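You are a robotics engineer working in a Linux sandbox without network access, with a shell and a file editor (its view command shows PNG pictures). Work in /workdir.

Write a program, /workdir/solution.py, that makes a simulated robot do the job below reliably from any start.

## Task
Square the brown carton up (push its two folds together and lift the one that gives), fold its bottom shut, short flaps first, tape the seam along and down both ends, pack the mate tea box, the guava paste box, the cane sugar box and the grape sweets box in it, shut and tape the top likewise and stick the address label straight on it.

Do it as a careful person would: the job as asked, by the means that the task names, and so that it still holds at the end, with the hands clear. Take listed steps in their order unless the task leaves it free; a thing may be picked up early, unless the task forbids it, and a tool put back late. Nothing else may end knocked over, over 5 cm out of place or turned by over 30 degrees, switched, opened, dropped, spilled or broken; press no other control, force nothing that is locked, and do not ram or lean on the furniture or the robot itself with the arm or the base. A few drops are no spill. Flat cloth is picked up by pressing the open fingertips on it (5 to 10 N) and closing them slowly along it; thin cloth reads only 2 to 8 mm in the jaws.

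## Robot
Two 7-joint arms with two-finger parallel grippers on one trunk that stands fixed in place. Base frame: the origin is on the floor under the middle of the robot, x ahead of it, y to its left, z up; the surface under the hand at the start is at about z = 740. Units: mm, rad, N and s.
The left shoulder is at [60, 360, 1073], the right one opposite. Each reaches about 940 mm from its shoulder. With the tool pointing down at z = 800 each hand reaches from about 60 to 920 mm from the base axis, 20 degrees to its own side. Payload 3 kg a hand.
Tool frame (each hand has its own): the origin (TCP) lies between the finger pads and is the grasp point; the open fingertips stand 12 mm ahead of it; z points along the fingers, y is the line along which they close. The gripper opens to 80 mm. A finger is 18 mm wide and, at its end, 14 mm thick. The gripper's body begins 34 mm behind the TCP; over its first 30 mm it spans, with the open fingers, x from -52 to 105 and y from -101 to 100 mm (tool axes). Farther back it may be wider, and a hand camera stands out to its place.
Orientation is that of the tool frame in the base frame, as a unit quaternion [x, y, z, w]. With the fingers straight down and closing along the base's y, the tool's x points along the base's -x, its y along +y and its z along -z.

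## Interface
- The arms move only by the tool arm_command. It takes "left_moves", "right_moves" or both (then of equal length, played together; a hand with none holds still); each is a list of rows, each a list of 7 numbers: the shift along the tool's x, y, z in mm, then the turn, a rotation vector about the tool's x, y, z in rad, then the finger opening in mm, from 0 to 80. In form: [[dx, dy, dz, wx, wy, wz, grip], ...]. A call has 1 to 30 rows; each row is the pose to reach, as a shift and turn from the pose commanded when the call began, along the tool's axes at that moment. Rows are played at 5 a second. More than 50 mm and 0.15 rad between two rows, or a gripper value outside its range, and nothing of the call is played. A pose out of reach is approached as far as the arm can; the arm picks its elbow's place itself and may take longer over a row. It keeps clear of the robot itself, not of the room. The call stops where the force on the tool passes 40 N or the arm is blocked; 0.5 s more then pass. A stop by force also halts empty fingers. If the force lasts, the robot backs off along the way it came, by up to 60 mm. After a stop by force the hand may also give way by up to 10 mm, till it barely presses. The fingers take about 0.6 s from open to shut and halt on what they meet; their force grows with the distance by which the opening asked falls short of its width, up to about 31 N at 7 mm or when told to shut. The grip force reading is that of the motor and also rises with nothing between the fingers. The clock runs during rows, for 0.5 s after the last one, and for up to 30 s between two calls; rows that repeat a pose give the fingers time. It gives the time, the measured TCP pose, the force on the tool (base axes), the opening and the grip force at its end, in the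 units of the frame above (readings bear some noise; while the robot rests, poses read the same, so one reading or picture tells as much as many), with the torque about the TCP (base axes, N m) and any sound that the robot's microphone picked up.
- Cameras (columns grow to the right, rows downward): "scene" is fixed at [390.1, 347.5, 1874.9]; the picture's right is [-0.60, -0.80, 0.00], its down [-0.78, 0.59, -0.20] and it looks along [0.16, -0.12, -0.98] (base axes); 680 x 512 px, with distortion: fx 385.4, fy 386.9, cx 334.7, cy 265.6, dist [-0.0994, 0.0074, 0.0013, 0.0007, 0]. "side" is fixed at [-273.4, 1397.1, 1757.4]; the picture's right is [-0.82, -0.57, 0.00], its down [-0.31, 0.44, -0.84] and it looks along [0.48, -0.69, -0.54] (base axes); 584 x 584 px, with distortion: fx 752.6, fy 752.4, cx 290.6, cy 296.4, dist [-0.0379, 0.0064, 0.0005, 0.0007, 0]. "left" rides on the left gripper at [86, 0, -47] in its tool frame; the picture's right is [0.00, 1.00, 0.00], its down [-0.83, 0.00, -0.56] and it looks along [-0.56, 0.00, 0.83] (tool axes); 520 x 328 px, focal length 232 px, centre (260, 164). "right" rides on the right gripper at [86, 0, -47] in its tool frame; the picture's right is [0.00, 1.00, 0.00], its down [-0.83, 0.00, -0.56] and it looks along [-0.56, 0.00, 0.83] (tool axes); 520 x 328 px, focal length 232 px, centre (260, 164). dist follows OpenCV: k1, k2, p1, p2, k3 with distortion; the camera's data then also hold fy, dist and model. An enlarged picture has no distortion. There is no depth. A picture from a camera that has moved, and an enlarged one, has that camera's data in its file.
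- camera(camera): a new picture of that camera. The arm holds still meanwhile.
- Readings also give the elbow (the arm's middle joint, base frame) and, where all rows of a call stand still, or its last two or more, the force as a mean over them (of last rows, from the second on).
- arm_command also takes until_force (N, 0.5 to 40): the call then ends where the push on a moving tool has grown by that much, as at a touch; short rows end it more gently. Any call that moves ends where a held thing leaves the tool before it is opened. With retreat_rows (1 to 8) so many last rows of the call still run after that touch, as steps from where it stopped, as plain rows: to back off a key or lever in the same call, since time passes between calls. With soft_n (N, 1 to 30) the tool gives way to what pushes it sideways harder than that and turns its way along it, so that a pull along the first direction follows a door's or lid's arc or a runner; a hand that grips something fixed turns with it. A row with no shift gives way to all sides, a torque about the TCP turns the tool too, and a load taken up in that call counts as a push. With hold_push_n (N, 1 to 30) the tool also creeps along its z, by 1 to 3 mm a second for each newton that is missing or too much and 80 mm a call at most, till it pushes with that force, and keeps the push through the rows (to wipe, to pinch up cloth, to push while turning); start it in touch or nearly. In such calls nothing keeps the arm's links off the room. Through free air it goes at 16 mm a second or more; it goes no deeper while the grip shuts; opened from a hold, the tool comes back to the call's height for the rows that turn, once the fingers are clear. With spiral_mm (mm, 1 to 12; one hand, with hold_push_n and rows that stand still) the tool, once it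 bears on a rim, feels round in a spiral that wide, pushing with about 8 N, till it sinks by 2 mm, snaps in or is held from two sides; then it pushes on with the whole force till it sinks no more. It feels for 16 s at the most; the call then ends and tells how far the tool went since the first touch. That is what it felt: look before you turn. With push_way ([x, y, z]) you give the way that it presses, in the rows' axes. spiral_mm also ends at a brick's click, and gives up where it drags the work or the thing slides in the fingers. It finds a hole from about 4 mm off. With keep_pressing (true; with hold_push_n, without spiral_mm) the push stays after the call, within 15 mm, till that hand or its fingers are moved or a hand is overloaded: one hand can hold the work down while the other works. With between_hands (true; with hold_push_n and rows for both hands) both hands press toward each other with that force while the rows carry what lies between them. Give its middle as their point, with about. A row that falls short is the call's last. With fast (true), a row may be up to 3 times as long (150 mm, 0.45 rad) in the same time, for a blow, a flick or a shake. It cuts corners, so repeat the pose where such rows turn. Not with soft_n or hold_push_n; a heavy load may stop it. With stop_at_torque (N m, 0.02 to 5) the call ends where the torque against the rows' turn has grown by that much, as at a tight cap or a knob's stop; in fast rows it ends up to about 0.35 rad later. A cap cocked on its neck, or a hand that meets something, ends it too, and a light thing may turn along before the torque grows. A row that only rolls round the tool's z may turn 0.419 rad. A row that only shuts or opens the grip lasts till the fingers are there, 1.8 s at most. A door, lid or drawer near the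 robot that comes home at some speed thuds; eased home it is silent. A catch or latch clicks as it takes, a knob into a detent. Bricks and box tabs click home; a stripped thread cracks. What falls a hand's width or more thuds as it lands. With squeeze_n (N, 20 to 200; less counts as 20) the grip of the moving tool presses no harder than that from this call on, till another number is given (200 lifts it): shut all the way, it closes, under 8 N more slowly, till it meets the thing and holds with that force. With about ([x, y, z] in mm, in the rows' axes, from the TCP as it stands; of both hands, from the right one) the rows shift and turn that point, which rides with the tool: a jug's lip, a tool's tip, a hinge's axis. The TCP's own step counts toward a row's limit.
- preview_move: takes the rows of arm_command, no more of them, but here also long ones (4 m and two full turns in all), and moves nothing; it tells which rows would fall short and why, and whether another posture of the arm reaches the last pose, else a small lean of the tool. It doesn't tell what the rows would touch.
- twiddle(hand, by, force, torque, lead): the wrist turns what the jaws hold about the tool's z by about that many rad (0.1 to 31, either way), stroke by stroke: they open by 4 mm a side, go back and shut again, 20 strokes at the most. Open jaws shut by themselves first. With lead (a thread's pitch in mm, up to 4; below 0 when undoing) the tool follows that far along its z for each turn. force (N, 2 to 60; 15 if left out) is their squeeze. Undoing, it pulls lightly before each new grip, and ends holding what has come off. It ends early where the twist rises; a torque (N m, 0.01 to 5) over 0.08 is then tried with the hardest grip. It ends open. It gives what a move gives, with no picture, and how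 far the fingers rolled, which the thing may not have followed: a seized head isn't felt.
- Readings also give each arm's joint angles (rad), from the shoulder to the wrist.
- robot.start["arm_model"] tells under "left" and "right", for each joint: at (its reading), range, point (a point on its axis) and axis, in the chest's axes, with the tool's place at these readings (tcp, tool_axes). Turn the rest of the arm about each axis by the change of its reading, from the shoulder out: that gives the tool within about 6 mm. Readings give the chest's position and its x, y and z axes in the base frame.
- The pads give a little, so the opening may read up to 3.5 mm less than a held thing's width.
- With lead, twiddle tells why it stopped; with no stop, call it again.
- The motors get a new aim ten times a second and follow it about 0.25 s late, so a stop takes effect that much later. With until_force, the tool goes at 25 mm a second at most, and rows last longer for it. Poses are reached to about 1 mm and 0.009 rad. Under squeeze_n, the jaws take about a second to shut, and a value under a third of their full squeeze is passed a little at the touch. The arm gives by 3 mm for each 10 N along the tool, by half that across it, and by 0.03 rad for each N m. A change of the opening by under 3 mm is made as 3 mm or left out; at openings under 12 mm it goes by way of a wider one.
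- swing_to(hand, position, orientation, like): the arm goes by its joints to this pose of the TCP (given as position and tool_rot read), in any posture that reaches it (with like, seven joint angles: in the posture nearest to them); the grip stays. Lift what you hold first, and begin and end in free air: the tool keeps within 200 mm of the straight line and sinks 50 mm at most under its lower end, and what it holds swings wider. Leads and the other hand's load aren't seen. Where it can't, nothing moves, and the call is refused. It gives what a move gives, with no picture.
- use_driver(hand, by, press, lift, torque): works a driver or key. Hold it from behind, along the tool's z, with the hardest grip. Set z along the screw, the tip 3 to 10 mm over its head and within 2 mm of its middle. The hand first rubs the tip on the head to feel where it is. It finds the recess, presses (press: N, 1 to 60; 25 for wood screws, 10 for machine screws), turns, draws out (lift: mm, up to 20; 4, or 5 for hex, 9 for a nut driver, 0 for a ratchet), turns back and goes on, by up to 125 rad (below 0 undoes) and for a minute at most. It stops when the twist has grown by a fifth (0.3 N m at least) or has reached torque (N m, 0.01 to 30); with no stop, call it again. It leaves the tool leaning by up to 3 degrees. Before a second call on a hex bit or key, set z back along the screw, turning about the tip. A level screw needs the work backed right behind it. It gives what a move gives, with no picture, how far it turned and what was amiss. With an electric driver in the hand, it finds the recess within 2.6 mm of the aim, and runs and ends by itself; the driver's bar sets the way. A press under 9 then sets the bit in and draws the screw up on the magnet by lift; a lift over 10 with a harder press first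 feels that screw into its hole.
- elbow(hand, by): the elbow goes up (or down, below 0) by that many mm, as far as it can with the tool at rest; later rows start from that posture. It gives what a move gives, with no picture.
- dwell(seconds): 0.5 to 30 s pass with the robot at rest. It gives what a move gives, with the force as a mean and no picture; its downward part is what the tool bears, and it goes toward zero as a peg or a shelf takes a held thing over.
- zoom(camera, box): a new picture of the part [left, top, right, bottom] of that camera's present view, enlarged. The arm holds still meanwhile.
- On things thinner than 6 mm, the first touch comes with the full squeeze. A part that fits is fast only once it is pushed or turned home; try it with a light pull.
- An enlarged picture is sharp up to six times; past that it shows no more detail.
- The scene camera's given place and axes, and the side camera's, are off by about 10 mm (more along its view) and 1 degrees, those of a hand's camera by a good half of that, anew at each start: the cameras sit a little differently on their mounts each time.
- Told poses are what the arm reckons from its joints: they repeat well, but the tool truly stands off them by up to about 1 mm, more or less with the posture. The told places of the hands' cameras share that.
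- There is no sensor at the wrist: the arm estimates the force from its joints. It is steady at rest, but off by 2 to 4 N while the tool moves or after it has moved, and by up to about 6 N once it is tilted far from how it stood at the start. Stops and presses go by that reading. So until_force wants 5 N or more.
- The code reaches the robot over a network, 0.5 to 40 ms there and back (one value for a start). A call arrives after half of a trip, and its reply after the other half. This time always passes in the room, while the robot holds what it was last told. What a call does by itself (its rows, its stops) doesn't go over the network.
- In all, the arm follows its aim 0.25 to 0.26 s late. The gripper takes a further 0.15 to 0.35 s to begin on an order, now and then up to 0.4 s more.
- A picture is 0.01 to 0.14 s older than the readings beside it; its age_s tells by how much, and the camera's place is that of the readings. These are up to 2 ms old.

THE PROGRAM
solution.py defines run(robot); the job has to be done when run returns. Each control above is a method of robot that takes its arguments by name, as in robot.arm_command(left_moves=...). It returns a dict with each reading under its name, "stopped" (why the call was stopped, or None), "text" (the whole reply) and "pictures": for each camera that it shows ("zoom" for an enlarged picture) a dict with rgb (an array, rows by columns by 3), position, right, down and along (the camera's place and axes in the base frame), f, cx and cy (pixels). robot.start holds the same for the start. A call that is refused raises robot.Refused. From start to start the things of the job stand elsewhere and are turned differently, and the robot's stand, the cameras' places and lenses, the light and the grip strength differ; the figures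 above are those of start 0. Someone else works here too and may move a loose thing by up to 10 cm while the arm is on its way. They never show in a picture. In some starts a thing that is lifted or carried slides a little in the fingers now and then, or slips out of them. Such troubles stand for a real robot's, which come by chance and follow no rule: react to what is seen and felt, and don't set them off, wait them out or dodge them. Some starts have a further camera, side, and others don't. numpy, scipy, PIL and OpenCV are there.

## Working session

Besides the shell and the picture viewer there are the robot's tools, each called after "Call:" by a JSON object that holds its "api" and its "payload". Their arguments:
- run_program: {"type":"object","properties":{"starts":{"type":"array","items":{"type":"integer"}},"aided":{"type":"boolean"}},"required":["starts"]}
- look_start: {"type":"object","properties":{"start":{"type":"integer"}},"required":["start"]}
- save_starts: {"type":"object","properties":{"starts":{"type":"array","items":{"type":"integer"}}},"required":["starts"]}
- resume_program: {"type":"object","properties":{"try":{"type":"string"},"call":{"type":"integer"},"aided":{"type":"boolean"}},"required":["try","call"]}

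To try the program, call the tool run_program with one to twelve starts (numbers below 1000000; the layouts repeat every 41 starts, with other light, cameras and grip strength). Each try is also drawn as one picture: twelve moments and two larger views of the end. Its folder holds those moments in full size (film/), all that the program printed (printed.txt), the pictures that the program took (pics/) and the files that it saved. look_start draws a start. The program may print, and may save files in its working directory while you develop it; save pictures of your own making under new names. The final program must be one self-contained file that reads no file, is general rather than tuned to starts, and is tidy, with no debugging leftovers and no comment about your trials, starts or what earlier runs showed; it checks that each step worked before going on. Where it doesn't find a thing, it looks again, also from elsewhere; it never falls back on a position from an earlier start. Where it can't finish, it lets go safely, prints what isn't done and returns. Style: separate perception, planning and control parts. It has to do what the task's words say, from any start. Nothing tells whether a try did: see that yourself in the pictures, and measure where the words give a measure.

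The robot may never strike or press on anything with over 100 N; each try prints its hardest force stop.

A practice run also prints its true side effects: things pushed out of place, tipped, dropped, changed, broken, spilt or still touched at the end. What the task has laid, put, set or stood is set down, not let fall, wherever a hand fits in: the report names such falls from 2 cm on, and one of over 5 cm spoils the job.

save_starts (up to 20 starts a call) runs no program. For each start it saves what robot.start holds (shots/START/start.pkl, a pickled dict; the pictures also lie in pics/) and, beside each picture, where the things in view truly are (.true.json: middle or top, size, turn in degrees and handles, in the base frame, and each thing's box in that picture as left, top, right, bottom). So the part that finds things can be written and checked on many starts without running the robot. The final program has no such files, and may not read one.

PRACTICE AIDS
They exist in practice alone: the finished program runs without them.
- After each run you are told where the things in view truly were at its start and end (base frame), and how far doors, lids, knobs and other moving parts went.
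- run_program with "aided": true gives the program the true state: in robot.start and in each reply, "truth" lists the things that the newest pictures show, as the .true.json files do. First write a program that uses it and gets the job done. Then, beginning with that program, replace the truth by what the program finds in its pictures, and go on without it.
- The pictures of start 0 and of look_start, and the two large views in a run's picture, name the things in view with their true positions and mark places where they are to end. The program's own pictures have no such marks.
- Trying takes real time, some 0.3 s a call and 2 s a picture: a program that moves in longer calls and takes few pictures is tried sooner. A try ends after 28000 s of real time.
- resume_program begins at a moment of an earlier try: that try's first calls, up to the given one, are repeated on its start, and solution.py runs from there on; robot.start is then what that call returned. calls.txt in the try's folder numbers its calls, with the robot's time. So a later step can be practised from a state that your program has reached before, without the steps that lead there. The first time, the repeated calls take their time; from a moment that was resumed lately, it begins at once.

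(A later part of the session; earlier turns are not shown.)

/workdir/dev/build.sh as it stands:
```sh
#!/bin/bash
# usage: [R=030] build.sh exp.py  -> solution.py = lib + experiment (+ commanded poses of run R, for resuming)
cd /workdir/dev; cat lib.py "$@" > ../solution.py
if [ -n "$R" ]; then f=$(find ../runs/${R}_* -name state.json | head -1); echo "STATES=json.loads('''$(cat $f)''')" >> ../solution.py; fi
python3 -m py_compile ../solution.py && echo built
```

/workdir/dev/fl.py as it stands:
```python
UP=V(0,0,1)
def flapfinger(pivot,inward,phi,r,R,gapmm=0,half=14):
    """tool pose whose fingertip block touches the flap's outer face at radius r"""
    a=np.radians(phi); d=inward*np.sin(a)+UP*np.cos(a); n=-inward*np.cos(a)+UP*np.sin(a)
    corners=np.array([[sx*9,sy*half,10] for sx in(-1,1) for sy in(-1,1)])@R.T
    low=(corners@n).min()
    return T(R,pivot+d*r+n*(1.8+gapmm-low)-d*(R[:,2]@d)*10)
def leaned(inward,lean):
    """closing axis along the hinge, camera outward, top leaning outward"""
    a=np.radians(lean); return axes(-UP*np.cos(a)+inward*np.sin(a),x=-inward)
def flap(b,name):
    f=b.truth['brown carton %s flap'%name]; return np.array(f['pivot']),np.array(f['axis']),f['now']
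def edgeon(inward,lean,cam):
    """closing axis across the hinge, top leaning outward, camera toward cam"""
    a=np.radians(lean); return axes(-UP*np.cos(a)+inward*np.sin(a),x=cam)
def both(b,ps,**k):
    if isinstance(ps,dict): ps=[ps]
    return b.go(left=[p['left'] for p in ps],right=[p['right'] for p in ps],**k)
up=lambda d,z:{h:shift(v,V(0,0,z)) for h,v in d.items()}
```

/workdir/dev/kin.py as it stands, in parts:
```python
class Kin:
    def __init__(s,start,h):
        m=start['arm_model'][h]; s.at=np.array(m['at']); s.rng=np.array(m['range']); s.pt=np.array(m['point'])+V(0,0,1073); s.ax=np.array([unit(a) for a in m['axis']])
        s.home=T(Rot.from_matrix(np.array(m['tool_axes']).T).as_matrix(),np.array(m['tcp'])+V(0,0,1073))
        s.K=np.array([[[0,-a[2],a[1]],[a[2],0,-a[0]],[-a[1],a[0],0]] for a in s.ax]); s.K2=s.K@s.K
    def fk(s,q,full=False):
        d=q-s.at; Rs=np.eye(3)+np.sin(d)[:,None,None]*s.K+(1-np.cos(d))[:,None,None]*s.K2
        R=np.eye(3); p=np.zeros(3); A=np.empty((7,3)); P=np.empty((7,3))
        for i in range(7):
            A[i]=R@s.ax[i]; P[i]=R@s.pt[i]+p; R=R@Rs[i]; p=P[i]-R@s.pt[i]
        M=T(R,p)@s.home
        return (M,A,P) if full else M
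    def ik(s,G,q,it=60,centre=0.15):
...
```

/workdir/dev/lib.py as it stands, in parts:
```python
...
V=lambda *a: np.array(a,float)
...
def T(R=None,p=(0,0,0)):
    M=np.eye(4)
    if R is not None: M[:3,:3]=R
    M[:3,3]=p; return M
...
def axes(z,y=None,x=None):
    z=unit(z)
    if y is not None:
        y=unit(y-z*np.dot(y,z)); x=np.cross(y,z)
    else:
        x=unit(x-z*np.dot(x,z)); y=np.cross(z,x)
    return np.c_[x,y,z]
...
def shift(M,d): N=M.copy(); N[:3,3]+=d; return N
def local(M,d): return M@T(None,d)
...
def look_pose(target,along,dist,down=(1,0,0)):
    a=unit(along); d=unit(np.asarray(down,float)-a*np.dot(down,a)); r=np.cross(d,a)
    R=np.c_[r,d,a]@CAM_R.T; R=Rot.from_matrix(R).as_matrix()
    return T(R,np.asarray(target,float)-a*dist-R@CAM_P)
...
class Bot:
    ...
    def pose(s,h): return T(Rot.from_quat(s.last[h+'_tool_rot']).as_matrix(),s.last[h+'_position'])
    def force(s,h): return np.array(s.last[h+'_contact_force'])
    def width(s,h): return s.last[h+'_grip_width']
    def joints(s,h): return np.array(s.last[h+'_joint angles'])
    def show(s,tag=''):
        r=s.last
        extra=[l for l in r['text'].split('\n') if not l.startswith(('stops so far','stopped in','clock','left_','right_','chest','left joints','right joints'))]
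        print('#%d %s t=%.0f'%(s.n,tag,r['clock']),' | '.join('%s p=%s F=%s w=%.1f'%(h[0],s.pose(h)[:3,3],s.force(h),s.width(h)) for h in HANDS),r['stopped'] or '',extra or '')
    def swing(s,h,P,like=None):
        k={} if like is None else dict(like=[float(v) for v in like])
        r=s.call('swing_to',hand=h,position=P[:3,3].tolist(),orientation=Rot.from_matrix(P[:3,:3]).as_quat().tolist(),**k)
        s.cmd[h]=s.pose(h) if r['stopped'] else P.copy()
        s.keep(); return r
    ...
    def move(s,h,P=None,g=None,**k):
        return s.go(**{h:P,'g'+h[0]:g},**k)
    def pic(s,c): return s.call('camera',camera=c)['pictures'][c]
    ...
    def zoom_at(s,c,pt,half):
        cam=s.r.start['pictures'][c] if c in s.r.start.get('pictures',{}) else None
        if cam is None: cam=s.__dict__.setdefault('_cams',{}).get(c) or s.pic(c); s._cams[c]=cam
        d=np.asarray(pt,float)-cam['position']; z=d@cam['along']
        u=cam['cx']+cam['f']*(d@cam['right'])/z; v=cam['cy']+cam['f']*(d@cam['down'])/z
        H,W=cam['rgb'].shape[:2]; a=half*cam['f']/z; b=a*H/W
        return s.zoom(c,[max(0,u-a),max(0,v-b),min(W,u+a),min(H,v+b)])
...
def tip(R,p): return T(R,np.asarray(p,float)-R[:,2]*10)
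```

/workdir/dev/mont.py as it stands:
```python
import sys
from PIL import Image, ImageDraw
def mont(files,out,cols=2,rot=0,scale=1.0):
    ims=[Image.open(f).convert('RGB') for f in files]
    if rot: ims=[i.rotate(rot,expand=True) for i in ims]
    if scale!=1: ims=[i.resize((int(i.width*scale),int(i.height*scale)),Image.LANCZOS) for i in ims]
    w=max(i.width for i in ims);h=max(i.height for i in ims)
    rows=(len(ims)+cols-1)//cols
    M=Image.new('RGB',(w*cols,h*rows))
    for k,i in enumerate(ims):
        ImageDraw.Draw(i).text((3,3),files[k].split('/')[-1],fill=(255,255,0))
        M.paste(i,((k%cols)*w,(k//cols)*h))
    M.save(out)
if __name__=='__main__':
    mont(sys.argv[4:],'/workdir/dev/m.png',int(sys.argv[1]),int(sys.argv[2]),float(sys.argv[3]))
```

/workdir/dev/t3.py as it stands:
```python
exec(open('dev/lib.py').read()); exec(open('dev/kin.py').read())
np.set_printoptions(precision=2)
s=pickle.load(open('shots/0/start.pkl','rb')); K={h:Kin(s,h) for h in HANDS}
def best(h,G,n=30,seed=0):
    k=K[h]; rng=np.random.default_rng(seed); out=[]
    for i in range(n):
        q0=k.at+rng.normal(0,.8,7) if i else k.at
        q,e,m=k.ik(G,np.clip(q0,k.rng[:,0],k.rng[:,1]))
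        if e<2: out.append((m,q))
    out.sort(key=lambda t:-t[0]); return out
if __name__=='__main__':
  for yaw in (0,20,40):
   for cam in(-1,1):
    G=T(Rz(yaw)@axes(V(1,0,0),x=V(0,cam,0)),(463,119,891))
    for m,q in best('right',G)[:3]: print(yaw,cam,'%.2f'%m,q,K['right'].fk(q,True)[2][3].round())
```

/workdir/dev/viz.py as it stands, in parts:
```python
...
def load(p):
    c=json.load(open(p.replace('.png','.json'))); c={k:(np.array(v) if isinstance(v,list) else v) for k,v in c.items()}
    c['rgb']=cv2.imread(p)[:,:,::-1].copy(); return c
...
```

View /workdir/start0/pics/000_side.png

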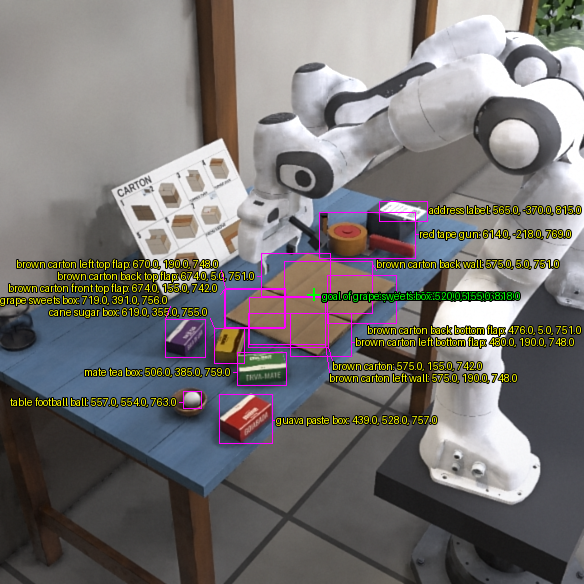

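```bash
cd /workdir; python3 - <<'E'
exec(open('dev/t3.py').read().split("if __name__")[0])
# horizontal hand, closing axis vertical, pointing +x
for cam in(1,-1):
  for pitch in (0,15):
    G=T(Ry(pitch)@axes(V(1,0,0),x=V(0,cam,0)),(515,-370,815))
    for m,q in best('right',G)[:3]: print(cam,pitch,'%.2f'%m,q,K['right'].fk(q,True)[2][3].round())
E
python3 dev/t2.py 2>/dev/null | head -45; tail -2 runs/035_start0/calls.txt
```

```text
1 0 0.35 [ 1.45  1.2  -0.82  2.68 -2.42  1.33 -0.68] [ 158.  -55. 1137.]
1 0 0.35 [ 1.44  1.19 -0.82  2.69 -2.42  1.34 -0.68] [ 159.  -56. 1138.]
1 0 0.35 [ 1.42  1.17 -0.82  2.69 -2.44  1.36 -0.7 ] [ 166.  -60. 1145.]
1 15 0.09 [-1.48  0.98  0.98  2.71  2.77  1.1  -2.4 ] [ 155. -640. 1211.]
1 15 0.09 [ 1.52  1.12 -0.99  2.71 -2.78  1.1  -0.6 ] [ 145.  -60. 1171.]
1 15 0.08 [ 1.5   1.1  -0.99  2.72 -2.78  1.11 -0.62] [ 149.  -63. 1176.]
-1 0 0.37 [-1.57  1.25  0.84  2.67  2.36  1.23  0.65] [ 123. -677. 1122.]
-1 0 0.36 [-1.49  1.17  0.83  2.68  2.4   1.29  0.71] [ 144. -667. 1145.]
-1 0 0.36 [-1.48  1.16  0.83  2.68  2.4   1.3   0.72] [ 148. -665. 1149.]
-1 15 0.14 [-1.63  1.2   1.    2.69  2.73  1.    0.53] [ 110. -674. 1146.]
-1 15 0.11 [-1.56  1.09  0.99  2.7   2.75  1.05  0.64] [ 133. -660. 1180.]
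-1 15 0.11 [-1.56  1.09  0.99  2.7   2.75  1.05  0.64] [ 133. -659. 1181.]
 0 c  575  155  -90 | gun h  522 -243   5 | lab  565 -370  -90 in gun   32 -130  -5 | 506,385 439,528 619,355 719,391 l ball 557,554
 1 c  675  155  -90 | gun h  622 -243   5 | lab  665 -370  -90 in gun   32 -130  -5 | 690,358 553,328 814,371 752,499 l ball 657,554 n dish 660,560
 2 c  546   50  -70 | gun h  585 -403  14 | lab  655 -551 -111 in gun   32 -161 -35 | 521,257 468,381 662,257 792,287 l ball 609,420
 3 c  623  124  -91 | lab  677 -383 -114 | 657,341 612,459 794,331 805,454 l ball 618,560 n dish 624,563
 4 c  626  170  -87 | lab  509 -388 -101 | 495,360 566,451 639,339 743,408 l ball 592,541 n dish 597,546
 5 c  675   55  -90 | lab  665 -470  -90 | 595,250 595,350 718,318 764,437 l ball 657,454 n dish 660,460
 6 c  681  109  -80 | gun h  638 -267   2 | lab  610 -445  -93 in gun  -34 -177  -5 | 640,297 625,382 903,257 775,323 feeder 636,-446 l ball 631,518
 7 c  630  -12  -97 | gun h  511 -380   6 | lab  679 -529 -102 in gun  152 -166 -18 | 542,169 536,276 726,164 679,282 l ball 507,415 n dish 511,421
 8 c  712   32 -121 | gun h  598 -342  -1 | lab  632 -485  -84 in gun   36 -142   7 | 703,255 570,312 865,261 896,387 l ball 688,374 n dish 691,380
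 9 c  575  105  -90 | lab  565 -420  -90 | 468,261 450,471 708,291 644,445 l ball 557,504 n dish 560,510
10 c  572   29  -82 | lab  609 -553  -66 | 632,242 509,293 764,200 814,341 l ball 562,406 n dish 563,412
11 c  575  123  -64 | gun h  580 -234  -4 | lab  541 -403 -128 in gun  -27 -171 -34 | 499,345 463,457 643,339 656,474 l ball 611,579
12 c  606  114  -90 | gun h  572 -224  -8 | lab  523 -398 -109 in gun  -24 -179 -11 | 629,448 499,338 654,320 770,392 l ball 479,519 n dish 483,524 feeder 547,-407
13 c  534   14  -69 | gun h  571 -353   8 | lab  658 -493 -118 in gun   67 -151 -36 | 472,246 484,345 695,238 594,227 feeder 680,-505 l ball 491,480 n dish 492,486
14 c  675  155  -90 | gun h  622 -244   5 | lab  665 -370  -90 in gun   32 -129  -5 | 597,326 595,450 730,350 772,460 l ball 657,554 n dish 660,560
15 c  575   55  -90 | gun h  522 -343   5 | lab  565 -470  -90 in gun   32 -130  -5 | 453,259 458,420 689,222 649,392 l ball 557,454
16 c  648   44  -86 | gun h  618 -350  18 | lab  563 -521  -64 in gun -105 -146   8 | 509,296 609,353 662,242 801,319 l ball 568,467 n dish 567,473
17 c  583  137  -69 | gun h  605 -231  -3 | lab  547 -380 -103 in gun  -50 -152 -10 | 472,337 569,474 706,370 587,372 l ball 498,577 n dish 501,583
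18 c  575    5  -90 | lab  565 -520  -90 | 464,188 495,300 615,183 725,310 
19 c  661   43  -72 | gun h  639 -325  14 | lab  504 -484  -90 in gun -169 -122 -14 | 535,243 512,332 747,223 706,342 l ball 642,430 n dish 647,434
20 c  534  173  -91 | lab  644 -389  -93 | 519,335 554,451 662,365 672,490 l ball 503,596 n dish 508,600
21 c  632   59 -119 | lab  530 -500  -78 | 480,236 456,372 646,265 739,371 l ball 590,405 n dish 593,411
22 c  597   -3  -90 | gun h  539 -375  14 | lab  601 -542 -112 in gun   20 -177 -36 | 624,194 456,304 719,182 575,313 l ball 469,416 n dish 474,420
23 c  620   89  -65 | gun h  569 -280   2 | lab  658 -459 -125 in gun   83 -182 -37 | 622,297 737,494 785,269 764,387 l ball 611,530 n dish 617,533
24 c  619  142  -99 | gun h  522 -243   5 | lab  565 -370  -90 in gun   32 -130  -5 | 457,338 495,450 722,307 687,489 l ball 557,554 n dish 560,560
25 c  549   59  -97 | gun h  558 -328  18 | lab  629 -498  -69 in gun   15 -184   3 | 519,248 500,370 661,282 676,390 l ball 541,499 n dish 546,503
26 c  672  179  -87 | lab  770 -413  -73 | 607,358 649,453 758,339 854,493 l ball 722,569 n dish 726,574
27 c  586  108   13 | gun h  602 -169  23 | lab  604 -333  -86 in gun  -62 -152 -19 | 512,327 551,512 634,339 777,540 l ball 564,638 n dish 565,644
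28 c  572  -12  -85 | gun h  572 -358   6 | lab  595 -565 -100 in gun    1 -208 -16 | 570,199 552,308 733,213 864,249 l ball 692,376 n dish 696,381
29 c  668   25  -89 | lab  577 -478  -95 | 591,247 543,362 723,267 808,394 l ball 697,446
30 c  575  155  -90 | gun h  522 -243   5 | lab  565 -370  -90 in gun   32 -130  -5 | 457,531 527,352 633,335 729,348 l ball 557,554 n dish 560,560
31 c  683  110  -93 | gun h  731 -262   6 | lab  685 -471  -78 in gun  -68 -203   6 | 605,299 648,408 795,307 876,426 
32 c  649  178  -90 | lab  687 -409  -74 | 561,360 606,466 721,358 842,407 l ball 592,569 n dish 593,575
33 c  575  155  -90 | gun h  522 -243   5 | lab  565 -370  -90 in gun   32 -130  -5 | 473,334 541,461 615,345 710,448 l ball 557,554 n dish 560,560
34 c  657   38 -100 | gun h  641 -316  -8 | lab  583 -508  -82 in gun  -31 -198  16 | 578,234 590,367 710,301 847,400 l ball 586,493 feeder 609,-505 n dish 589,498
35 c  602   33  -64 | gun h  565 -325   7 | lab  708 -497 -111 in gun  121 -188 -28 | 524,244 556,349 663,317 766,371 l ball 594,455
36 c  646  163  -75 | gun h  602 -204  13 | lab  503 -375  -93 in gun -135 -144 -16 | 473,315 456,436 592,363 806,332 l ball 643,571 n dish 648,575
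37 c  743   55  -94 | gun h  581 -322  16 | lab  725 -505  -99 in gun   88 -216 -25 | 527,261 581,362 725,231 716,384 l ball 588,440 n dish 591,446
38 c  611  165   14 | gun h  600 -214  15 | lab  544 -389  -82 in gun  -99 -155  -7 | 515,379 514,534 683,388 723,560 l ball 612,535 n dish 616,540
39 c  733   35  -94 | gun h  617 -347   0 | lab  735 -493  -97 in gun  118 -146  -7 | 595,216 633,339 760,280 836,390 l ball 697,462 n dish 703,465
40 c  725  105  -90 | gun h  691 -244   5 | lab  644 -431 -100 in gun  -63 -182 -15 | 672,318 687,415 795,282 825,442 l ball 709,538 n dish 712,544
left {'at': [-0.05952, -0.36059, 0.04136, 2.5494, 0.01745, 0.95452, -0.03054], 'range': [[-2.86234, 2.86234], [-1.72788, 1.72788], [-2.86234, 2.86234], [0.10472, 3.03687], [-2.86234, 2.86234], [-0.57596, 3.12414], [-3.64774, 2.07694]], 'point': [[60.0, 360.0, 0.0], [60.0, 360.0, 0.0], [-51.3, 353.4, 295.7], [25.9, 354.6, 324.8], [386.5, 364.4, 169.4], [386.5, 364.4, 169.4], [474.2, 367.1, 62.2]], 'axis': [[0.0, 0.0, -1.0], [-0.0595, 0.9982, 0.0], [0.3523, 0.021, -0.9357], [-0.0209, 0.9997, 0.0146], [-0.8145, -0.0255, 0.5796], [-0.031, 0.9995, 0.0004], [0.002, -0.0003, 1.0]], 'slides': [False, False, False, False, False, False, False], 'tcp': [474.0, 367.2, -37.8], 'tool_axes': [[-1.0, -0.0004, 0.002], [-0.0004, 1.0, 0.0003], [-0.002, 0.0003, -1.0]]}
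right {'at': [0.44314, 0.49375, 0.08081, 1.54915, -0.04276, 1.10008, 0.53337], 'range': [[-2.86234, 2.86234], [-1.72788, 1.72788], [-2.86234, 2.86234], [0.10472, 3.03687], [-2.86234, 2.86234], [-0.57596, 3.12414], [-3.64774, 2.07694]], 'point': [[60.0, -360.0, 0.0], [60.0, -360.0, 0.0], [195.3, -295.8, 278.3], [257.8, -258.7, 239.3], [586.5, -68.6, 138.7], [586.5, -68.6, 138.7], [662.2, -23.8, 31.8]], 'axis': [[0.0, 0.0, 1.0], [-0.4288, 0.9034, 0.0], [0.4281, 0.2032, 0.8806], [-0.4916, 0.87, 0.0383], [0.7674, 0.4536, -0.4532], [-0.5088, 0.8609, 0.0002], [0.0001, 0.0003, -1.0]], 'slides': [False, False, False, False, False, False, False], 'tcp': [662.3, -23.7, -68.2], 'tool_axes': [[-1.0, -0.0003, -0.0001], [-0.0003, 1.0, 0.0003], [0.0001, 0.0003, -1.0]]}
190 317.6 s arm_command
191 317.6 s camera
```

```bash
cd /workdir; cat > dev/e1.py <<'E'
def run(robot):
    b=Bot(robot); b.pic('scene'); print(b.truth['address label']); b.show()
    L=V(565,-370,815)
    b.move('right',look_pose(L,(0,0,-1),170,down=(1,0,0)),step=45,hold=1); b.show(); b.pic('right')
    b.move('right',look_pose(L+V(-20,0,-20),(.5,0,-1),200,down=(1,0,0)),step=45,hold=1); b.show(); b.pic('right')
    b.zoom_at('side',L,110); b.zoom_at('scene',L,110)
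E
R=035 dev/build.sh fl.py gun.py flip.py e1.py; ls runs/0{04,05,06,07,08,09,10}*/pics | head -80
```

```text
built
runs/004_start0/pics:
000_left.json
000_left.png
000_right.json
000_right.png
000_scene.json
000_scene.png
000_side.json
000_side.png
001_zoom.json
001_zoom.png
003_right.json
003_right.png
004_zoom.json
004_zoom.png
005_zoom.json
005_zoom.png
006_zoom.json
006_zoom.png
007_zoom.json
007_zoom.png
008_zoom.json
008_zoom.png
010_right.json
010_right.png
011_zoom.json
011_zoom.png
013_right.json
013_right.png
014_zoom.json
014_zoom.png

runs/005_start0/pics:
000_left.json
000_left.png
000_right.json
000_right.png
000_scene.json
000_scene.png
000_side.json
000_side.png
006_zoom.json
006_zoom.png
011_zoom.json
011_zoom.png
016_zoom.json
016_zoom.png
021_zoom.json
021_zoom.png
026_zoom.json
026_zoom.png
030_zoom.json
030_zoom.png
035_zoom.json
035_zoom.png
040_zoom.json
040_zoom.png

runs/006_start0/pics:
000_left.json
000_left.png
000_right.json
000_right.png
000_scene.json
000_scene.png
000_side.json
000_side.png
006_zoom.json
006_zoom.png
011_zoom.json
011_zoom.png
015_zoom.json
015_zoom.png
020_zoom.json
020_zoom.png
025_zoom.json
025_zoom.png

runs/007_start0/pics:
000_left.json
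```

Call:
{"api": "resume_program", "payload": {"try": "035", "call": 191, "aided": true}}

```text
refused: try: one of 027_start0, 028_start0, 029_start0, 030_start0, 031_start0, 032_start0, 033_start0, 034_start0, 035_start0, 036_start0, 037_start0, 038_start0
```

Call:
{"api": "resume_program", "payload": {"try": "035_start0", "call": 191, "aided": true}}

```text
start 0: the program ran to its end; ended at 322 s after 9 calls; force stops 0; side effects: none; picture: runs/039_start0/film.png
truly, at the start (base frame, mm): brown carton middle [575.0, 155.0, 742.0], turned -90.0 degrees; mate tea box middle [506.0, 385.0, 759.0], turned -136.0 degrees; brown carton inside top [520.0, 155.0, 818.0], turned -90.0 degrees; guava paste box middle [439.0, 528.0, 757.0], turned 87.0 degrees; cane sugar box middle [619.0, 355.0, 755.0], turned -63.0 degrees; grape sweets box middle [719.0, 391.0, 756.0], turned 103.0 degrees; address label middle [565.0, -370.0, 815.0], turned -90.0 degrees; brown carton back top flap middle [674.0, 5.0, 751.0], turned to 0.0 degrees (shut 90.0, open 0.0); brown carton back wall middle [575.0, 5.0, 751.0], turned to 178.0 degrees (shut 90.0, open 0.0); red tape gun middle [614.0, -218.0, 769.0], turned 5.0 degrees; brown carton back bottom flap middle [476.0, 5.0, 751.0], turned to 0.0 degrees (shut 90.0, open 0.0); brown carton front top flap middle [674.0, 155.0, 742.0], turned to 0.0 degrees (shut 90.0, open 0.0); brown carton left top flap middle [670.0, 190.0, 748.0], turned to 0.0 degrees (shut 90.0, open 0.0); brown carton left bottom flap middle [480.0, 190.0, 748.0], turned to 0.0 degrees (shut 90.0, open 0.0); table football ball middle [557.0, 554.0, 763.0], turned -176.0 degrees; brown carton left wall middle [575.0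, 190.0, 748.0], turned to 2.0 degrees (shut 90.0, open 0.0)
truly, at the end (base frame, mm): brown carton middle [521.0, 76.0, 876.0], turned -90.0 degrees; mate tea box middle [505.0, 386.0, 759.0], turned -136.0 degrees; brown carton inside top [597.0, 76.0, 931.0], turned -90.0 degrees; guava paste box middle [439.0, 528.0, 757.0], turned 87.0 degrees; cane sugar box middle [619.0, 355.0, 755.0], turned -63.0 degrees; grape sweets box middle [719.0, 391.0, 756.0], turned 103.0 degrees; address label middle [565.0, -370.0, 815.0], turned -90.0 degrees; label feeder middle [591.0, -370.0, 777.0], turned -90.0 degrees; red tape gun middle [617.0, -223.0, 769.0], turned 7.0 degrees; brown carton right bottom flap middle [598.0, 1.0, 933.0], turned to 90.0 degrees (shut 90.0, open 0.0); brown carton front bottom flap middle [559.0, 76.0, 937.0], turned to 90.3 degrees (shut 90.0, open 0.0)
truly, parts that move: brown carton back top flap turns from 90 (shut) to 0 (open) degrees: 0 at the start, 0 to 0 on the way, 0 at the end; brown carton back wall turns from 90 (shut) to 0 (open) degrees: 178 at the start, 91.1 to 178 on the way, 91.1 at the end; brown carton back bottom flap turns from 90 (shut) to 0 (open) degrees: 0 at the start, 0 to 90.3 on the way, 90.3 at the end; brown carton front top flap turns from 90 (shut) to 0 (open) degrees: 0 at the start, 0 to 1.3 on the way, 1.3 at the end; brown carton left top flap turns from 90 (shut) to 0 (open) degrees: 0 at the start, 0 to 0 on the way, 0 at the end; brown carton left bottom flap turns from 90 (shut) to 0 (open) degrees: 0 at the start, 0 to 0 on the way, 0 at the end; brown carton left wall turns from 90 (shut) to 0 (open) degrees: 2 at the start, 2 to 2 on the way, 2 at the end; brown carton right wall turns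 from 90 (shut) to 0 (open) degrees: 88.9 at the start, 88.9 to 88.9 on the way, 88.9 at the end
{'name': 'address label', 'centre': [565.0, -370.0, 815.0], 'size': [76.0, 114.0, 0.0], 'yaw': -90.0, 'tilt': 0, 'foot_top_z': [814.0, 816.0]}
#1  t=318 l p=[ 480.5  519.7 1209.5] F=[-0.7 -0.5 -0.2] w=72.0 | r p=[ 574.5 -213.1  889.2] F=[ 3.3 -2.2 -3.6] w=50.1  ['taken']
#2  t=320 l p=[ 480.4  519.6 1209.6] F=[-1.   0.  -0.2] w=72.0 | r p=[ 609.4 -370.1  896.8] F=[ 1.9  1.5 -0.8] w=50.1  
#4  t=322 l p=[ 480.4  519.7 1209.5] F=[-0.3  0.6 -0.5] w=72.0 | r p=[ 534.2 -370.2  915.5] F=[ 1.1  0.1 -2.2] w=50.1
```

```bash
cd /workdir; ls runs/039_start0/pics | tail -12; f=$(ls runs/039_start0/pics/*.png | tail -4); python3 dev/mont.py 2 0 1 $f
```

```text
242_right.json
242_right.png
244_right.json
244_right.png
245_side.json
245_side.png
246_zoom.json
246_zoom.png
247_scene.json
247_scene.png
248_zoom.json
248_zoom.png
```

View /workdir/dev/m.png

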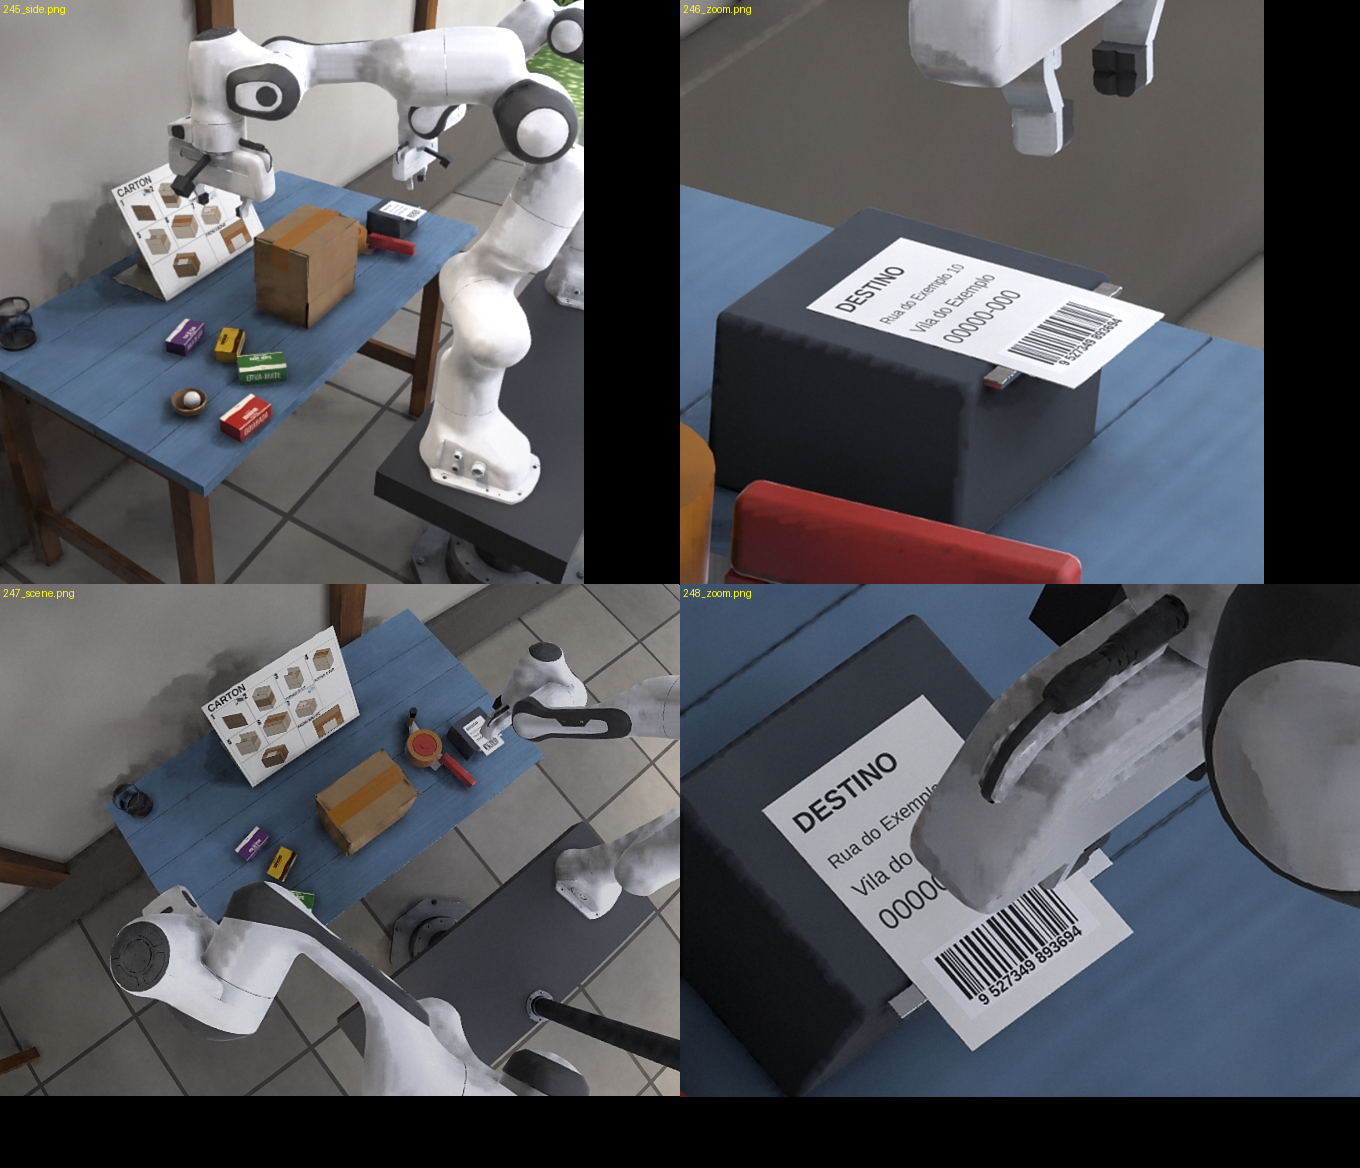

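```bash
cd /workdir; ls runs/00[1-4]*/pics/*zoom.png pics/* start0/pics | head -50; python3 dev/mont.py 4 0 .5 runs/004_start0/pics/0{01,04,05,06,07,08,11,14}_zoom.png
```

```text
runs/004_start0/pics/001_zoom.png
runs/004_start0/pics/004_zoom.png
runs/004_start0/pics/005_zoom.png
runs/004_start0/pics/006_zoom.png
runs/004_start0/pics/007_zoom.png
runs/004_start0/pics/008_zoom.png
runs/004_start0/pics/011_zoom.png
runs/004_start0/pics/014_zoom.png

start0/pics:
000_left.json
000_left.png
000_right.json
000_right.png
000_scene.json
000_scene.png
000_side.json
000_side.pngls: cannot access 'pics/*': No such file or directory
```

View /workdir/dev/m.png

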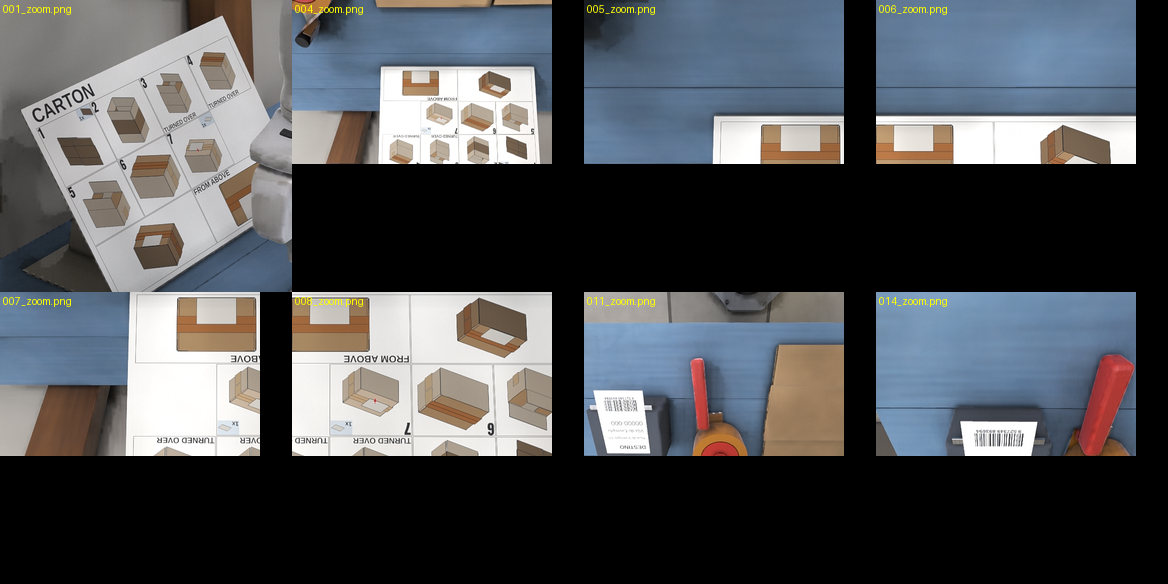

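```bash
cd /workdir; cat > dev/e1.py <<'E'
def lab(b,tag=''):
    o=b.truth['address label']; heard=[l for l in b.last['text'].split('\n') if l.startswith('heard')]
    print('#%d %s R%s F%s w%.1f L%s F%s| label %s yaw %s tilt %s size %s z %s'%(b.n,tag,b.pose('right')[:3,3],b.force('right'),b.width('right'),b.pose('left')[:3,3],b.force('left'),o['centre'],o['yaw'],o['tilt'],o['size'],o['foot_top_z']),b.last['stopped'] or '',*heard)
def run(robot):
    b=Bot(robot); b.pic('side'); b.zoom_at('side',V(540,-370,815),110)
    R=Ry(36)@axes(V(1,0,0),x=V(0,-1,0))
    P=T(R,(514,-370,820.7))
    b.move('right',shift(b.cmd['right'],V(0,0,120)),g=30)
    b.swing('right',shift(local(P,V(0,0,-60)),V(0,0,150))); print(b.joints('right'))
    b.move('right',local(P,V(0,0,-50))); b.move('right',P,step=8,hold=1); lab(b,'at'); print(b.joints('right')); b.zoom_at('side',V(540,-370,815),110)
    b.move('right',g=0,hold=4); lab(b,'shut'); b.zoom_at('side',V(540,-370,815),110)
    for d in ((-10,3),(-30,8),(-60,15),(-100,40),(-100,150)):
        b.move('right',shift(P,V(d[0],0,d[1])),step=6,hold=1); b.zoom_at('side',V(540+d[0],-370,815+d[1]),110); lab(b,str(d))
    b.pic('right')
E
R=039 dev/build.sh fl.py gun.py flip.py e1.py; tail -1 runs/039_start0/calls.txt
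```

```text
built
200 321.6 s zoom
```

Call:
{"api": "resume_program", "payload": {"try": "039_start0", "call": 200, "aided": true}}

```text
start 0: the program ran to its end; ended at 339 s after 21 calls; force stops 0; side effects: none; picture: runs/040_start0/film.png
truly, at the start (base frame, mm): brown carton middle [575.0, 155.0, 742.0], turned -90.0 degrees; mate tea box middle [506.0, 385.0, 759.0], turned -136.0 degrees; brown carton inside top [520.0, 155.0, 818.0], turned -90.0 degrees; guava paste box middle [439.0, 528.0, 757.0], turned 87.0 degrees; cane sugar box middle [619.0, 355.0, 755.0], turned -63.0 degrees; grape sweets box middle [719.0, 391.0, 756.0], turned 103.0 degrees; address label middle [565.0, -370.0, 815.0], turned -90.0 degrees; brown carton back top flap middle [674.0, 5.0, 751.0], turned to 0.0 degrees (shut 90.0, open 0.0); brown carton back wall middle [575.0, 5.0, 751.0], turned to 178.0 degrees (shut 90.0, open 0.0); red tape gun middle [614.0, -218.0, 769.0], turned 5.0 degrees; brown carton back bottom flap middle [476.0, 5.0, 751.0], turned to 0.0 degrees (shut 90.0, open 0.0); brown carton front top flap middle [674.0, 155.0, 742.0], turned to 0.0 degrees (shut 90.0, open 0.0); brown carton left top flap middle [670.0, 190.0, 748.0], turned to 0.0 degrees (shut 90.0, open 0.0); brown carton left bottom flap middle [480.0, 190.0, 748.0], turned to 0.0 degrees (shut 90.0, open 0.0); table football ball middle [557.0, 554.0, 763.0], turned -176.0 degrees; brown carton left wall middle [575.0, 190.0, 748.0], turned to 2.0 degrees (shut 90.0, open 0.0)
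truly, at the end (base frame, mm): brown carton middle [521.0, 76.0, 876.0], turned -90.0 degrees; mate tea box middle [505.0, 386.0, 759.0], turned -136.0 degrees; brown carton inside top [597.0, 76.0, 931.0], turned -90.0 degrees; guava paste box middle [439.0, 528.0, 757.0], turned 87.0 degrees; cane sugar box middle [619.0, 355.0, 755.0], turned -63.0 degrees; grape sweets box middle [719.0, 391.0, 756.0], turned 103.0 degrees; address label middle [565.0, -370.0, 815.0], turned -90.0 degrees; label feeder middle [591.0, -370.0, 777.0], turned -90.0 degrees; red tape gun middle [617.0, -223.0, 769.0], turned 7.0 degrees; brown carton right wall middle [598.0, -37.0, 876.0], turned to 88.9 degrees (shut 90.0, open 0.0); brown carton right top flap middle [598.0, -37.0, 782.0], turned to 0.0 degrees (shut 90.0, open 0.0); brown carton right bottom flap middle [598.0, 1.0, 933.0], turned to 90.0 degrees (shut 90.0, open 0.0)
truly, parts that move: brown carton back top flap turns from 90 (shut) to 0 (open) degrees: 0 at the start, 0 to 0 on the way, 0 at the end; brown carton back wall turns from 90 (shut) to 0 (open) degrees: 178 at the start, 91.1 to 178 on the way, 91.1 at the end; brown carton back bottom flap turns from 90 (shut) to 0 (open) degrees: 0 at the start, 0 to 90.3 on the way, 90.3 at the end; brown carton front top flap turns from 90 (shut) to 0 (open) degrees: 0 at the start, 0 to 1.3 on the way, 1.3 at the end; brown carton left top flap turns from 90 (shut) to 0 (open) degrees: 0 at the start, 0 to 0 on the way, 0 at the end; brown carton left bottom flap turns from 90 (shut) to 0 (open) degrees: 0 at the start, 0 to 0 on the way, 0 at the end; brown carton left wall turns from 90 (shut) to 0 (open) degrees: 2 at the start, 2 to 2 on the way, 2 at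 the end; brown carton right wall turns from 90 (shut) to 0 (open) degrees: 88.9 at the start, 88.9 to 88.9 on the way, 88.9 at the end
state restored
[-0.8 -0.8  1.1  2.9  2.3  0.4 -3.3]
#7 at R[ 481.5 -370.8  854.4] F[-0.8  1.1 -0.2] w30.0 L[ 480.3  519.8 1209.6] F[-1.2  0.6 -0.5]| label [565.0, -370.0, 815.0] yaw -90.0 tilt 0 size [76.0, 114.0, 0.0] z [814.0, 816.0] 
[-1.3 -1.3  1.9  2.8  2.9  0.9 -3.2]
#9 shut R[ 481.4 -370.8  854.4] F[-0.8  1.  -0.2] w0.0 L[ 480.4  519.8 1209.6] F[-1.3  0.5 -0.7]| label [565.0, -370.0, 815.0] yaw -90.0 tilt 0 size [76.0, 114.0, 0.0] z [814.0, 816.0] 
#12 (-10, 3) R[ 471.2 -371.   857.3] F[ 2.1  1.5 -2.5] w0.0 L[ 480.4  519.7 1209.6] F[-1.2  0.5 -0.5]| label [565.0, -370.0, 815.0] yaw -90.0 tilt 0 size [76.0, 114.0, 0.0] z [814.0, 816.0] 
#14 (-30, 8) R[ 461.7 -372.5  860.9] F[ 1.1 -1.4 -3. ] w0.0 L[ 480.5  519.7 1209.5] F[-0.5  0.8 -1. ]| label [565.0, -370.0, 815.0] yaw -90.0 tilt 0 size [76.0, 114.0, 0.0] z [814.0, 816.0] 
#16 (-60, 15) R[ 447.2 -373.3  865.4] F[ 2.4  0.5 -1.9] w0.0 L[ 480.4  519.7 1209.6] F[-0.6  0.8 -1.1]| label [565.0, -370.0, 815.0] yaw -90.0 tilt 0 size [76.0, 114.0, 0.0] z [814.0, 816.0] 
#18 (-100, 40) R[ 412.3 -373.3  887.7] F[ 2.   0.6 -0.7] w0.0 L[ 480.3  519.8 1209.5] F[-0.6  1.  -0.7]| label [565.0, -370.0, 815.0] yaw -90.0 tilt 0 size [76.0, 114.0, 0.0] z [814.0, 816.0] 
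#20 (-100, 150) R[ 412.4 -373.2  887.7] F[ 1.9  0.7 -0.6] w0.0 L[ 480.3  519.8 1209.6] F[-0.6  0.9 -0.9]| label [565.0, -370.0, 815.0] yaw -90.0 tilt 0 size [76.0, 114.0, 0.0] z [814.0, 816.0]
```

```bash
cd /workdir; cat > dev/t7.py <<'E'
exec(open('dev/t3.py').read().split("if __name__")[0])
for (x,y,yaw) in ((565,-370,-90),(503,-375,-93),(541,-403,-128),(563,-521,-64),(770,-413,-73)):
  print(x,y,yaw)
  a=yaw+90; p=V(x,y,820)+Rz(a)@V(-51,0,0)
  for pitch in (36,50,65):
    row=[]
    for off in (-90,-45,0,45,90):
      for cam in(1,-1):
        G=T(Rz(a+off)@Ry(pitch)@axes(V(1,0,0),x=V(0,cam,0)),p)
        o=best('right',G,n=12)
        row.append('%5.2f'%(o[0][0] if o else -1))
      row.append('|')
    print('  ',pitch,*row)
E
time python3 dev/t7.py
```

```text
565 -370 -90
   36  0.76  0.74 |  0.48  0.48 | -1.00 -1.00 |  0.50  0.51 |  0.76  0.34 |
   50  0.69  0.66 |  0.52  0.53 |  0.29  0.36 |  0.53  0.50 |  0.70  0.53 |
   65  0.65  0.59 |  0.51  0.51 |  0.62  0.60 |  0.51  0.50 |  0.64  0.61 |
503 -375 -93
   36  0.60  0.58 |  0.50  0.31 | -1.00 -1.00 |  0.31  0.44 |  0.57  0.35 |
   50  0.53  0.49 |  0.45  0.36 |  0.13  0.24 |  0.36  0.47 |  0.49  0.45 |
   65  0.47  0.42 |  0.36  0.36 |  0.45  0.43 |  0.38  0.39 |  0.42  0.42 |
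541 -403 -128
   36  1.01  0.96 |  0.65  0.64 |  0.42  0.42 | -1.00 -1.00 |  0.48  0.44 |
   50  0.88  0.82 |  0.60  0.58 |  0.57  0.48 |  0.25  0.35 |  0.48  0.37 |
   65  0.75  0.68 |  0.57  0.53 |  0.50  0.50 |  0.58  0.56 |  0.48  0.47 |
563 -521 -64
   36  0.61  0.60 | -1.00 -1.00 |  0.61  0.41 |  0.90  0.31 |  1.02  0.56 |
   50  0.65  0.64 |  0.36  0.41 |  0.62  0.55 |  0.82  0.58 |  1.10  0.57 |
   65  0.62  0.61 |  0.66  0.63 |  0.62  0.62 |  0.77  0.64 |  0.92  0.56 |
770 -413 -73
   36  0.91  1.00 |  0.51  0.53 |  0.55  0.38 |  0.99  0.32 |  0.66  0.16 |
   50  0.93  1.04 |  0.83  0.81 |  0.96  0.54 |  1.04  0.49 |  0.81  0.24 |
   65  0.69  1.06 |  0.81  1.00 |  0.97  0.81 |  1.06  0.76 |  0.93  0.33 |
real	0m11.992s
user	0m12.150s
sys	0m0.032s
```

```bash
cd /workdir
cat >> dev/kin.py <<'E'
def best(b,h,G,n=16,near=None):
    k=b.__dict__.setdefault('K',{}).get(h) or b.K.setdefault(h,Kin(ARM,h)); rng=np.random.default_rng(0); out=[]
    for i in range(n):
        q0=k.at+rng.normal(0,.8,7) if i else k.at
        q,e,m=k.ik(G,np.clip(q0,k.rng[:,0],k.rng[:,1]))
        if e<2: out.append((min(m,.5)-.05*np.abs(q-b.joints(h)).max(),q))
    out.sort(key=lambda t:-t[0]); return out[0][1]
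E
python3 - <<'E'
import pickle,json
s=pickle.load(open('/workdir/shots/0/start.pkl','rb'))
open('/workdir/dev/arm.py','w').write('ARM='+repr({'arm_model':s['arm_model']})+'\n')
E
cat > dev/e1.py <<'E'
def lab(b,tag=''):
    o=b.truth['address label']; heard=[l for l in b.last['text'].split('\n') if l.startswith('heard')]
    print('#%d %s R%s F%s w%.1f L%s F%s| label %s yaw %s tilt %s size %s z %s'%(b.n,tag,b.pose('right')[:3,3],b.force('right'),b.width('right'),b.pose('left')[:3,3],b.force('left'),o['centre'],o['yaw'],o['tilt'],o['size'],o['foot_top_z']),b.last['stopped'] or '',*heard)
def run(robot):
    b=Bot(robot); b.pic('side'); b.zoom_at('side',V(540,-370,815),110)
    R=Ry(52)@axes(V(1,0,0),x=V(0,-1,0))
    P=tip(R,(521,-370,815)); q=best(b,'right',P); print(q)
    b.move('right',shift(b.cmd['right'],V(0,0,120)),g=36)
    b.swing('right',shift(P,V(0,0,180)),like=q); print(b.joints('right'))
    b.move('right',local(P,V(0,0,-25))); b.move('right',P,step=8,hold=1); lab(b,'at'); print(b.joints('right')); b.zoom_at('side',V(520,-370,815),80)
    b.move('right',g=0,hold=4); lab(b,'shut'); b.zoom_at('side',V(520,-370,815),80)
    for d in ((-5,10),(-10,30),(-15,60),(-20,100),(-20,150)):
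        b.move('right',shift(P,V(d[0],0,d[1])),step=6,hold=1); b.zoom_at('side',V(540+d[0],-370,815+d[1]/2),110); lab(b,str(d))
    b.pic('right')
E
R=039 dev/build.sh arm.py kin.py fl.py gun.py flip.py e1.py
```

```text
built
```

Call:
{"api": "resume_program", "payload": {"try": "039_start0", "call": 200, "aided": true}}

```text
start 0: the program ran to its end; ended at 341 s after 21 calls; force stops 0; side effects: parcel label is still touched; picture: runs/041_start0/film.png
truly, at the start (base frame, mm): brown carton middle [575.0, 155.0, 742.0], turned -90.0 degrees; mate tea box middle [506.0, 385.0, 759.0], turned -136.0 degrees; brown carton inside top [520.0, 155.0, 818.0], turned -90.0 degrees; guava paste box middle [439.0, 528.0, 757.0], turned 87.0 degrees; cane sugar box middle [619.0, 355.0, 755.0], turned -63.0 degrees; grape sweets box middle [719.0, 391.0, 756.0], turned 103.0 degrees; address label middle [565.0, -370.0, 815.0], turned -90.0 degrees; brown carton back top flap middle [674.0, 5.0, 751.0], turned to 0.0 degrees (shut 90.0, open 0.0); brown carton back wall middle [575.0, 5.0, 751.0], turned to 178.0 degrees (shut 90.0, open 0.0); red tape gun middle [614.0, -218.0, 769.0], turned 5.0 degrees; brown carton back bottom flap middle [476.0, 5.0, 751.0], turned to 0.0 degrees (shut 90.0, open 0.0); brown carton front top flap middle [674.0, 155.0, 742.0], turned to 0.0 degrees (shut 90.0, open 0.0); brown carton left top flap middle [670.0, 190.0, 748.0], turned to 0.0 degrees (shut 90.0, open 0.0); brown carton left bottom flap middle [480.0, 190.0, 748.0], turned to 0.0 degrees (shut 90.0, open 0.0); table football ball middle [557.0, 554.0, 763.0], turned -176.0 degrees; brown carton left wall middle [575.0, 190.0, 748.0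], turned to 2.0 degrees (shut 90.0, open 0.0)
truly, at the end (base frame, mm): brown carton middle [521.0, 76.0, 876.0], turned -90.0 degrees; mate tea box middle [505.0, 386.0, 759.0], turned -136.0 degrees; brown carton inside top [597.0, 76.0, 931.0], turned -90.0 degrees; guava paste box middle [439.0, 528.0, 757.0], turned 87.0 degrees; cane sugar box middle [619.0, 355.0, 755.0], turned -63.0 degrees; grape sweets box middle [719.0, 391.0, 756.0], turned 103.0 degrees; address label middle [527.0, -370.0, 922.0], turned -90.0 degrees; label feeder middle [591.0, -370.0, 777.0], turned -90.0 degrees; red tape gun middle [617.0, -223.0, 769.0], turned 7.0 degrees; brown carton right wall middle [598.0, -37.0, 876.0], turned to 88.9 degrees (shut 90.0, open 0.0); brown carton right bottom flap middle [598.0, 1.0, 933.0], turned to 90.0 degrees (shut 90.0, open 0.0); brown carton right top flap middle [598.0, -37.0, 782.0], turned to 0.0 degrees (shut 90.0, open 0.0)
truly, parts that move: brown carton back top flap turns from 90 (shut) to 0 (open) degrees: 0 at the start, 0 to 0 on the way, 0 at the end; brown carton back wall turns from 90 (shut) to 0 (open) degrees: 178 at the start, 178 to 178 on the way, 178 at the end; brown carton back bottom flap turns from 90 (shut) to 0 (open) degrees: 0 at the start, 0 to 0 on the way, 0 at the end; brown carton front top flap turns from 90 (shut) to 0 (open) degrees: 0 at the start, 0 to 1.3 on the way, 1.3 at the end; brown carton left top flap turns from 90 (shut) to 0 (open) degrees: 0 at the start, 0 to 0 on the way, 0 at the end; brown carton left bottom flap turns from 90 (shut) to 0 (open) degrees: 0 at the start, 0 to 0 on the way, 0 at the end; brown carton left wall turns from 90 (shut) to 0 (open) degrees: 2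 at the start, 2 to 2 on the way, 2 at the end; brown carton right bottom flap turns from 90 (shut) to 0 (open) degrees: 90 at the start, 90 to 90 on the way, 90 at the end
state restored
[ 1.5 -1.  -1.9  2.6 -2.4  0.7 -0.1]
[ 1.2 -1.4 -1.4  2.7 -1.8  1.1 -0.6]
#7 at R[ 514.9 -370.   823. ] F[ 0.  -1.6 -2.9] w36.0 L[ 480.4  519.7 1209.6] F[-1.2  1.  -1.8]| label [565.0, -370.0, 815.0] yaw -90.0 tilt 0 size [76.0, 114.0, 0.0] z [814.0, 816.0] 
[ 1.4 -1.4 -1.9  2.7 -2.4  0.9 -0.4]
#9 shut R[ 513.9 -370.1  829.3] F[-5.  -4.2 15.8] w8.3 L[ 479.9  519.9 1209.7] F[-1.   0.7 -1.5]| label [566.0, -370.0, 821.0] yaw -90.0 tilt 0 size [76.0, 114.0, 0.0] z [815.0, 827.0] 
#12 (-5, 10) R[ 511.6 -369.9  836.5] F[ 8.1 -1.   6.9] w4.0 L[ 480.4  519.8 1209.5] F[-1.1  0.3 -1. ]| label [559.0, -370.0, 836.0] yaw -90.0 tilt 35 size [76.0, 114.0, 0.0] z [815.0, 857.0] 
#14 (-10, 30) R[ 505.1 -369.8  852.5] F[ 1.3  0.4 -3.7] w0.3 L[ 480.4  519.8 1209.6] F[-1.8  0.4 -0.6]| label [556.0, -370.0, 833.0] yaw -90.0 tilt 7 size [76.0, 114.0, 0.0] z [815.0, 850.0] 
#16 (-15, 60) R[ 500.  -370.1  882.9] F[ 1.  -0.2 -2.8] w0.3 L[ 480.4  519.8 1209.6] F[-1.7  0.2 -1. ]| label [547.0, -370.0, 848.0] yaw -90.0 tilt 35 size [76.0, 114.0, 0.0] z [815.0, 880.0] 
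#18 (-20, 100) R[ 495.  -370.   922.5] F[-0.6 -0.7 -2.6] w0.3 L[ 480.3  519.8 1209.6] F[-1.   0.6 -1.1]| label [526.0, -370.0, 871.0] yaw -90.0 tilt 61 size [76.0, 114.0, 0.0] z [823.0, 920.0] 
#20 (-20, 150) R[ 495.5 -370.2  972.8] F[ 0.5 -0.5 -3.4] w0.3 L[ 480.3  519.8 1209.6] F[-0.6  0.7 -1.4]| label [527.0, -370.0, 922.0] yaw -90.0 tilt 60 size [76.0, 114.0, 0.0] z [873.0, 971.0]
```

```bash
cd /workdir; f=$(ls runs/041_start0/pics/*.png | tail -8); python3 dev/mont.py 4 0 .6 $f
```

```text
(no output)
```

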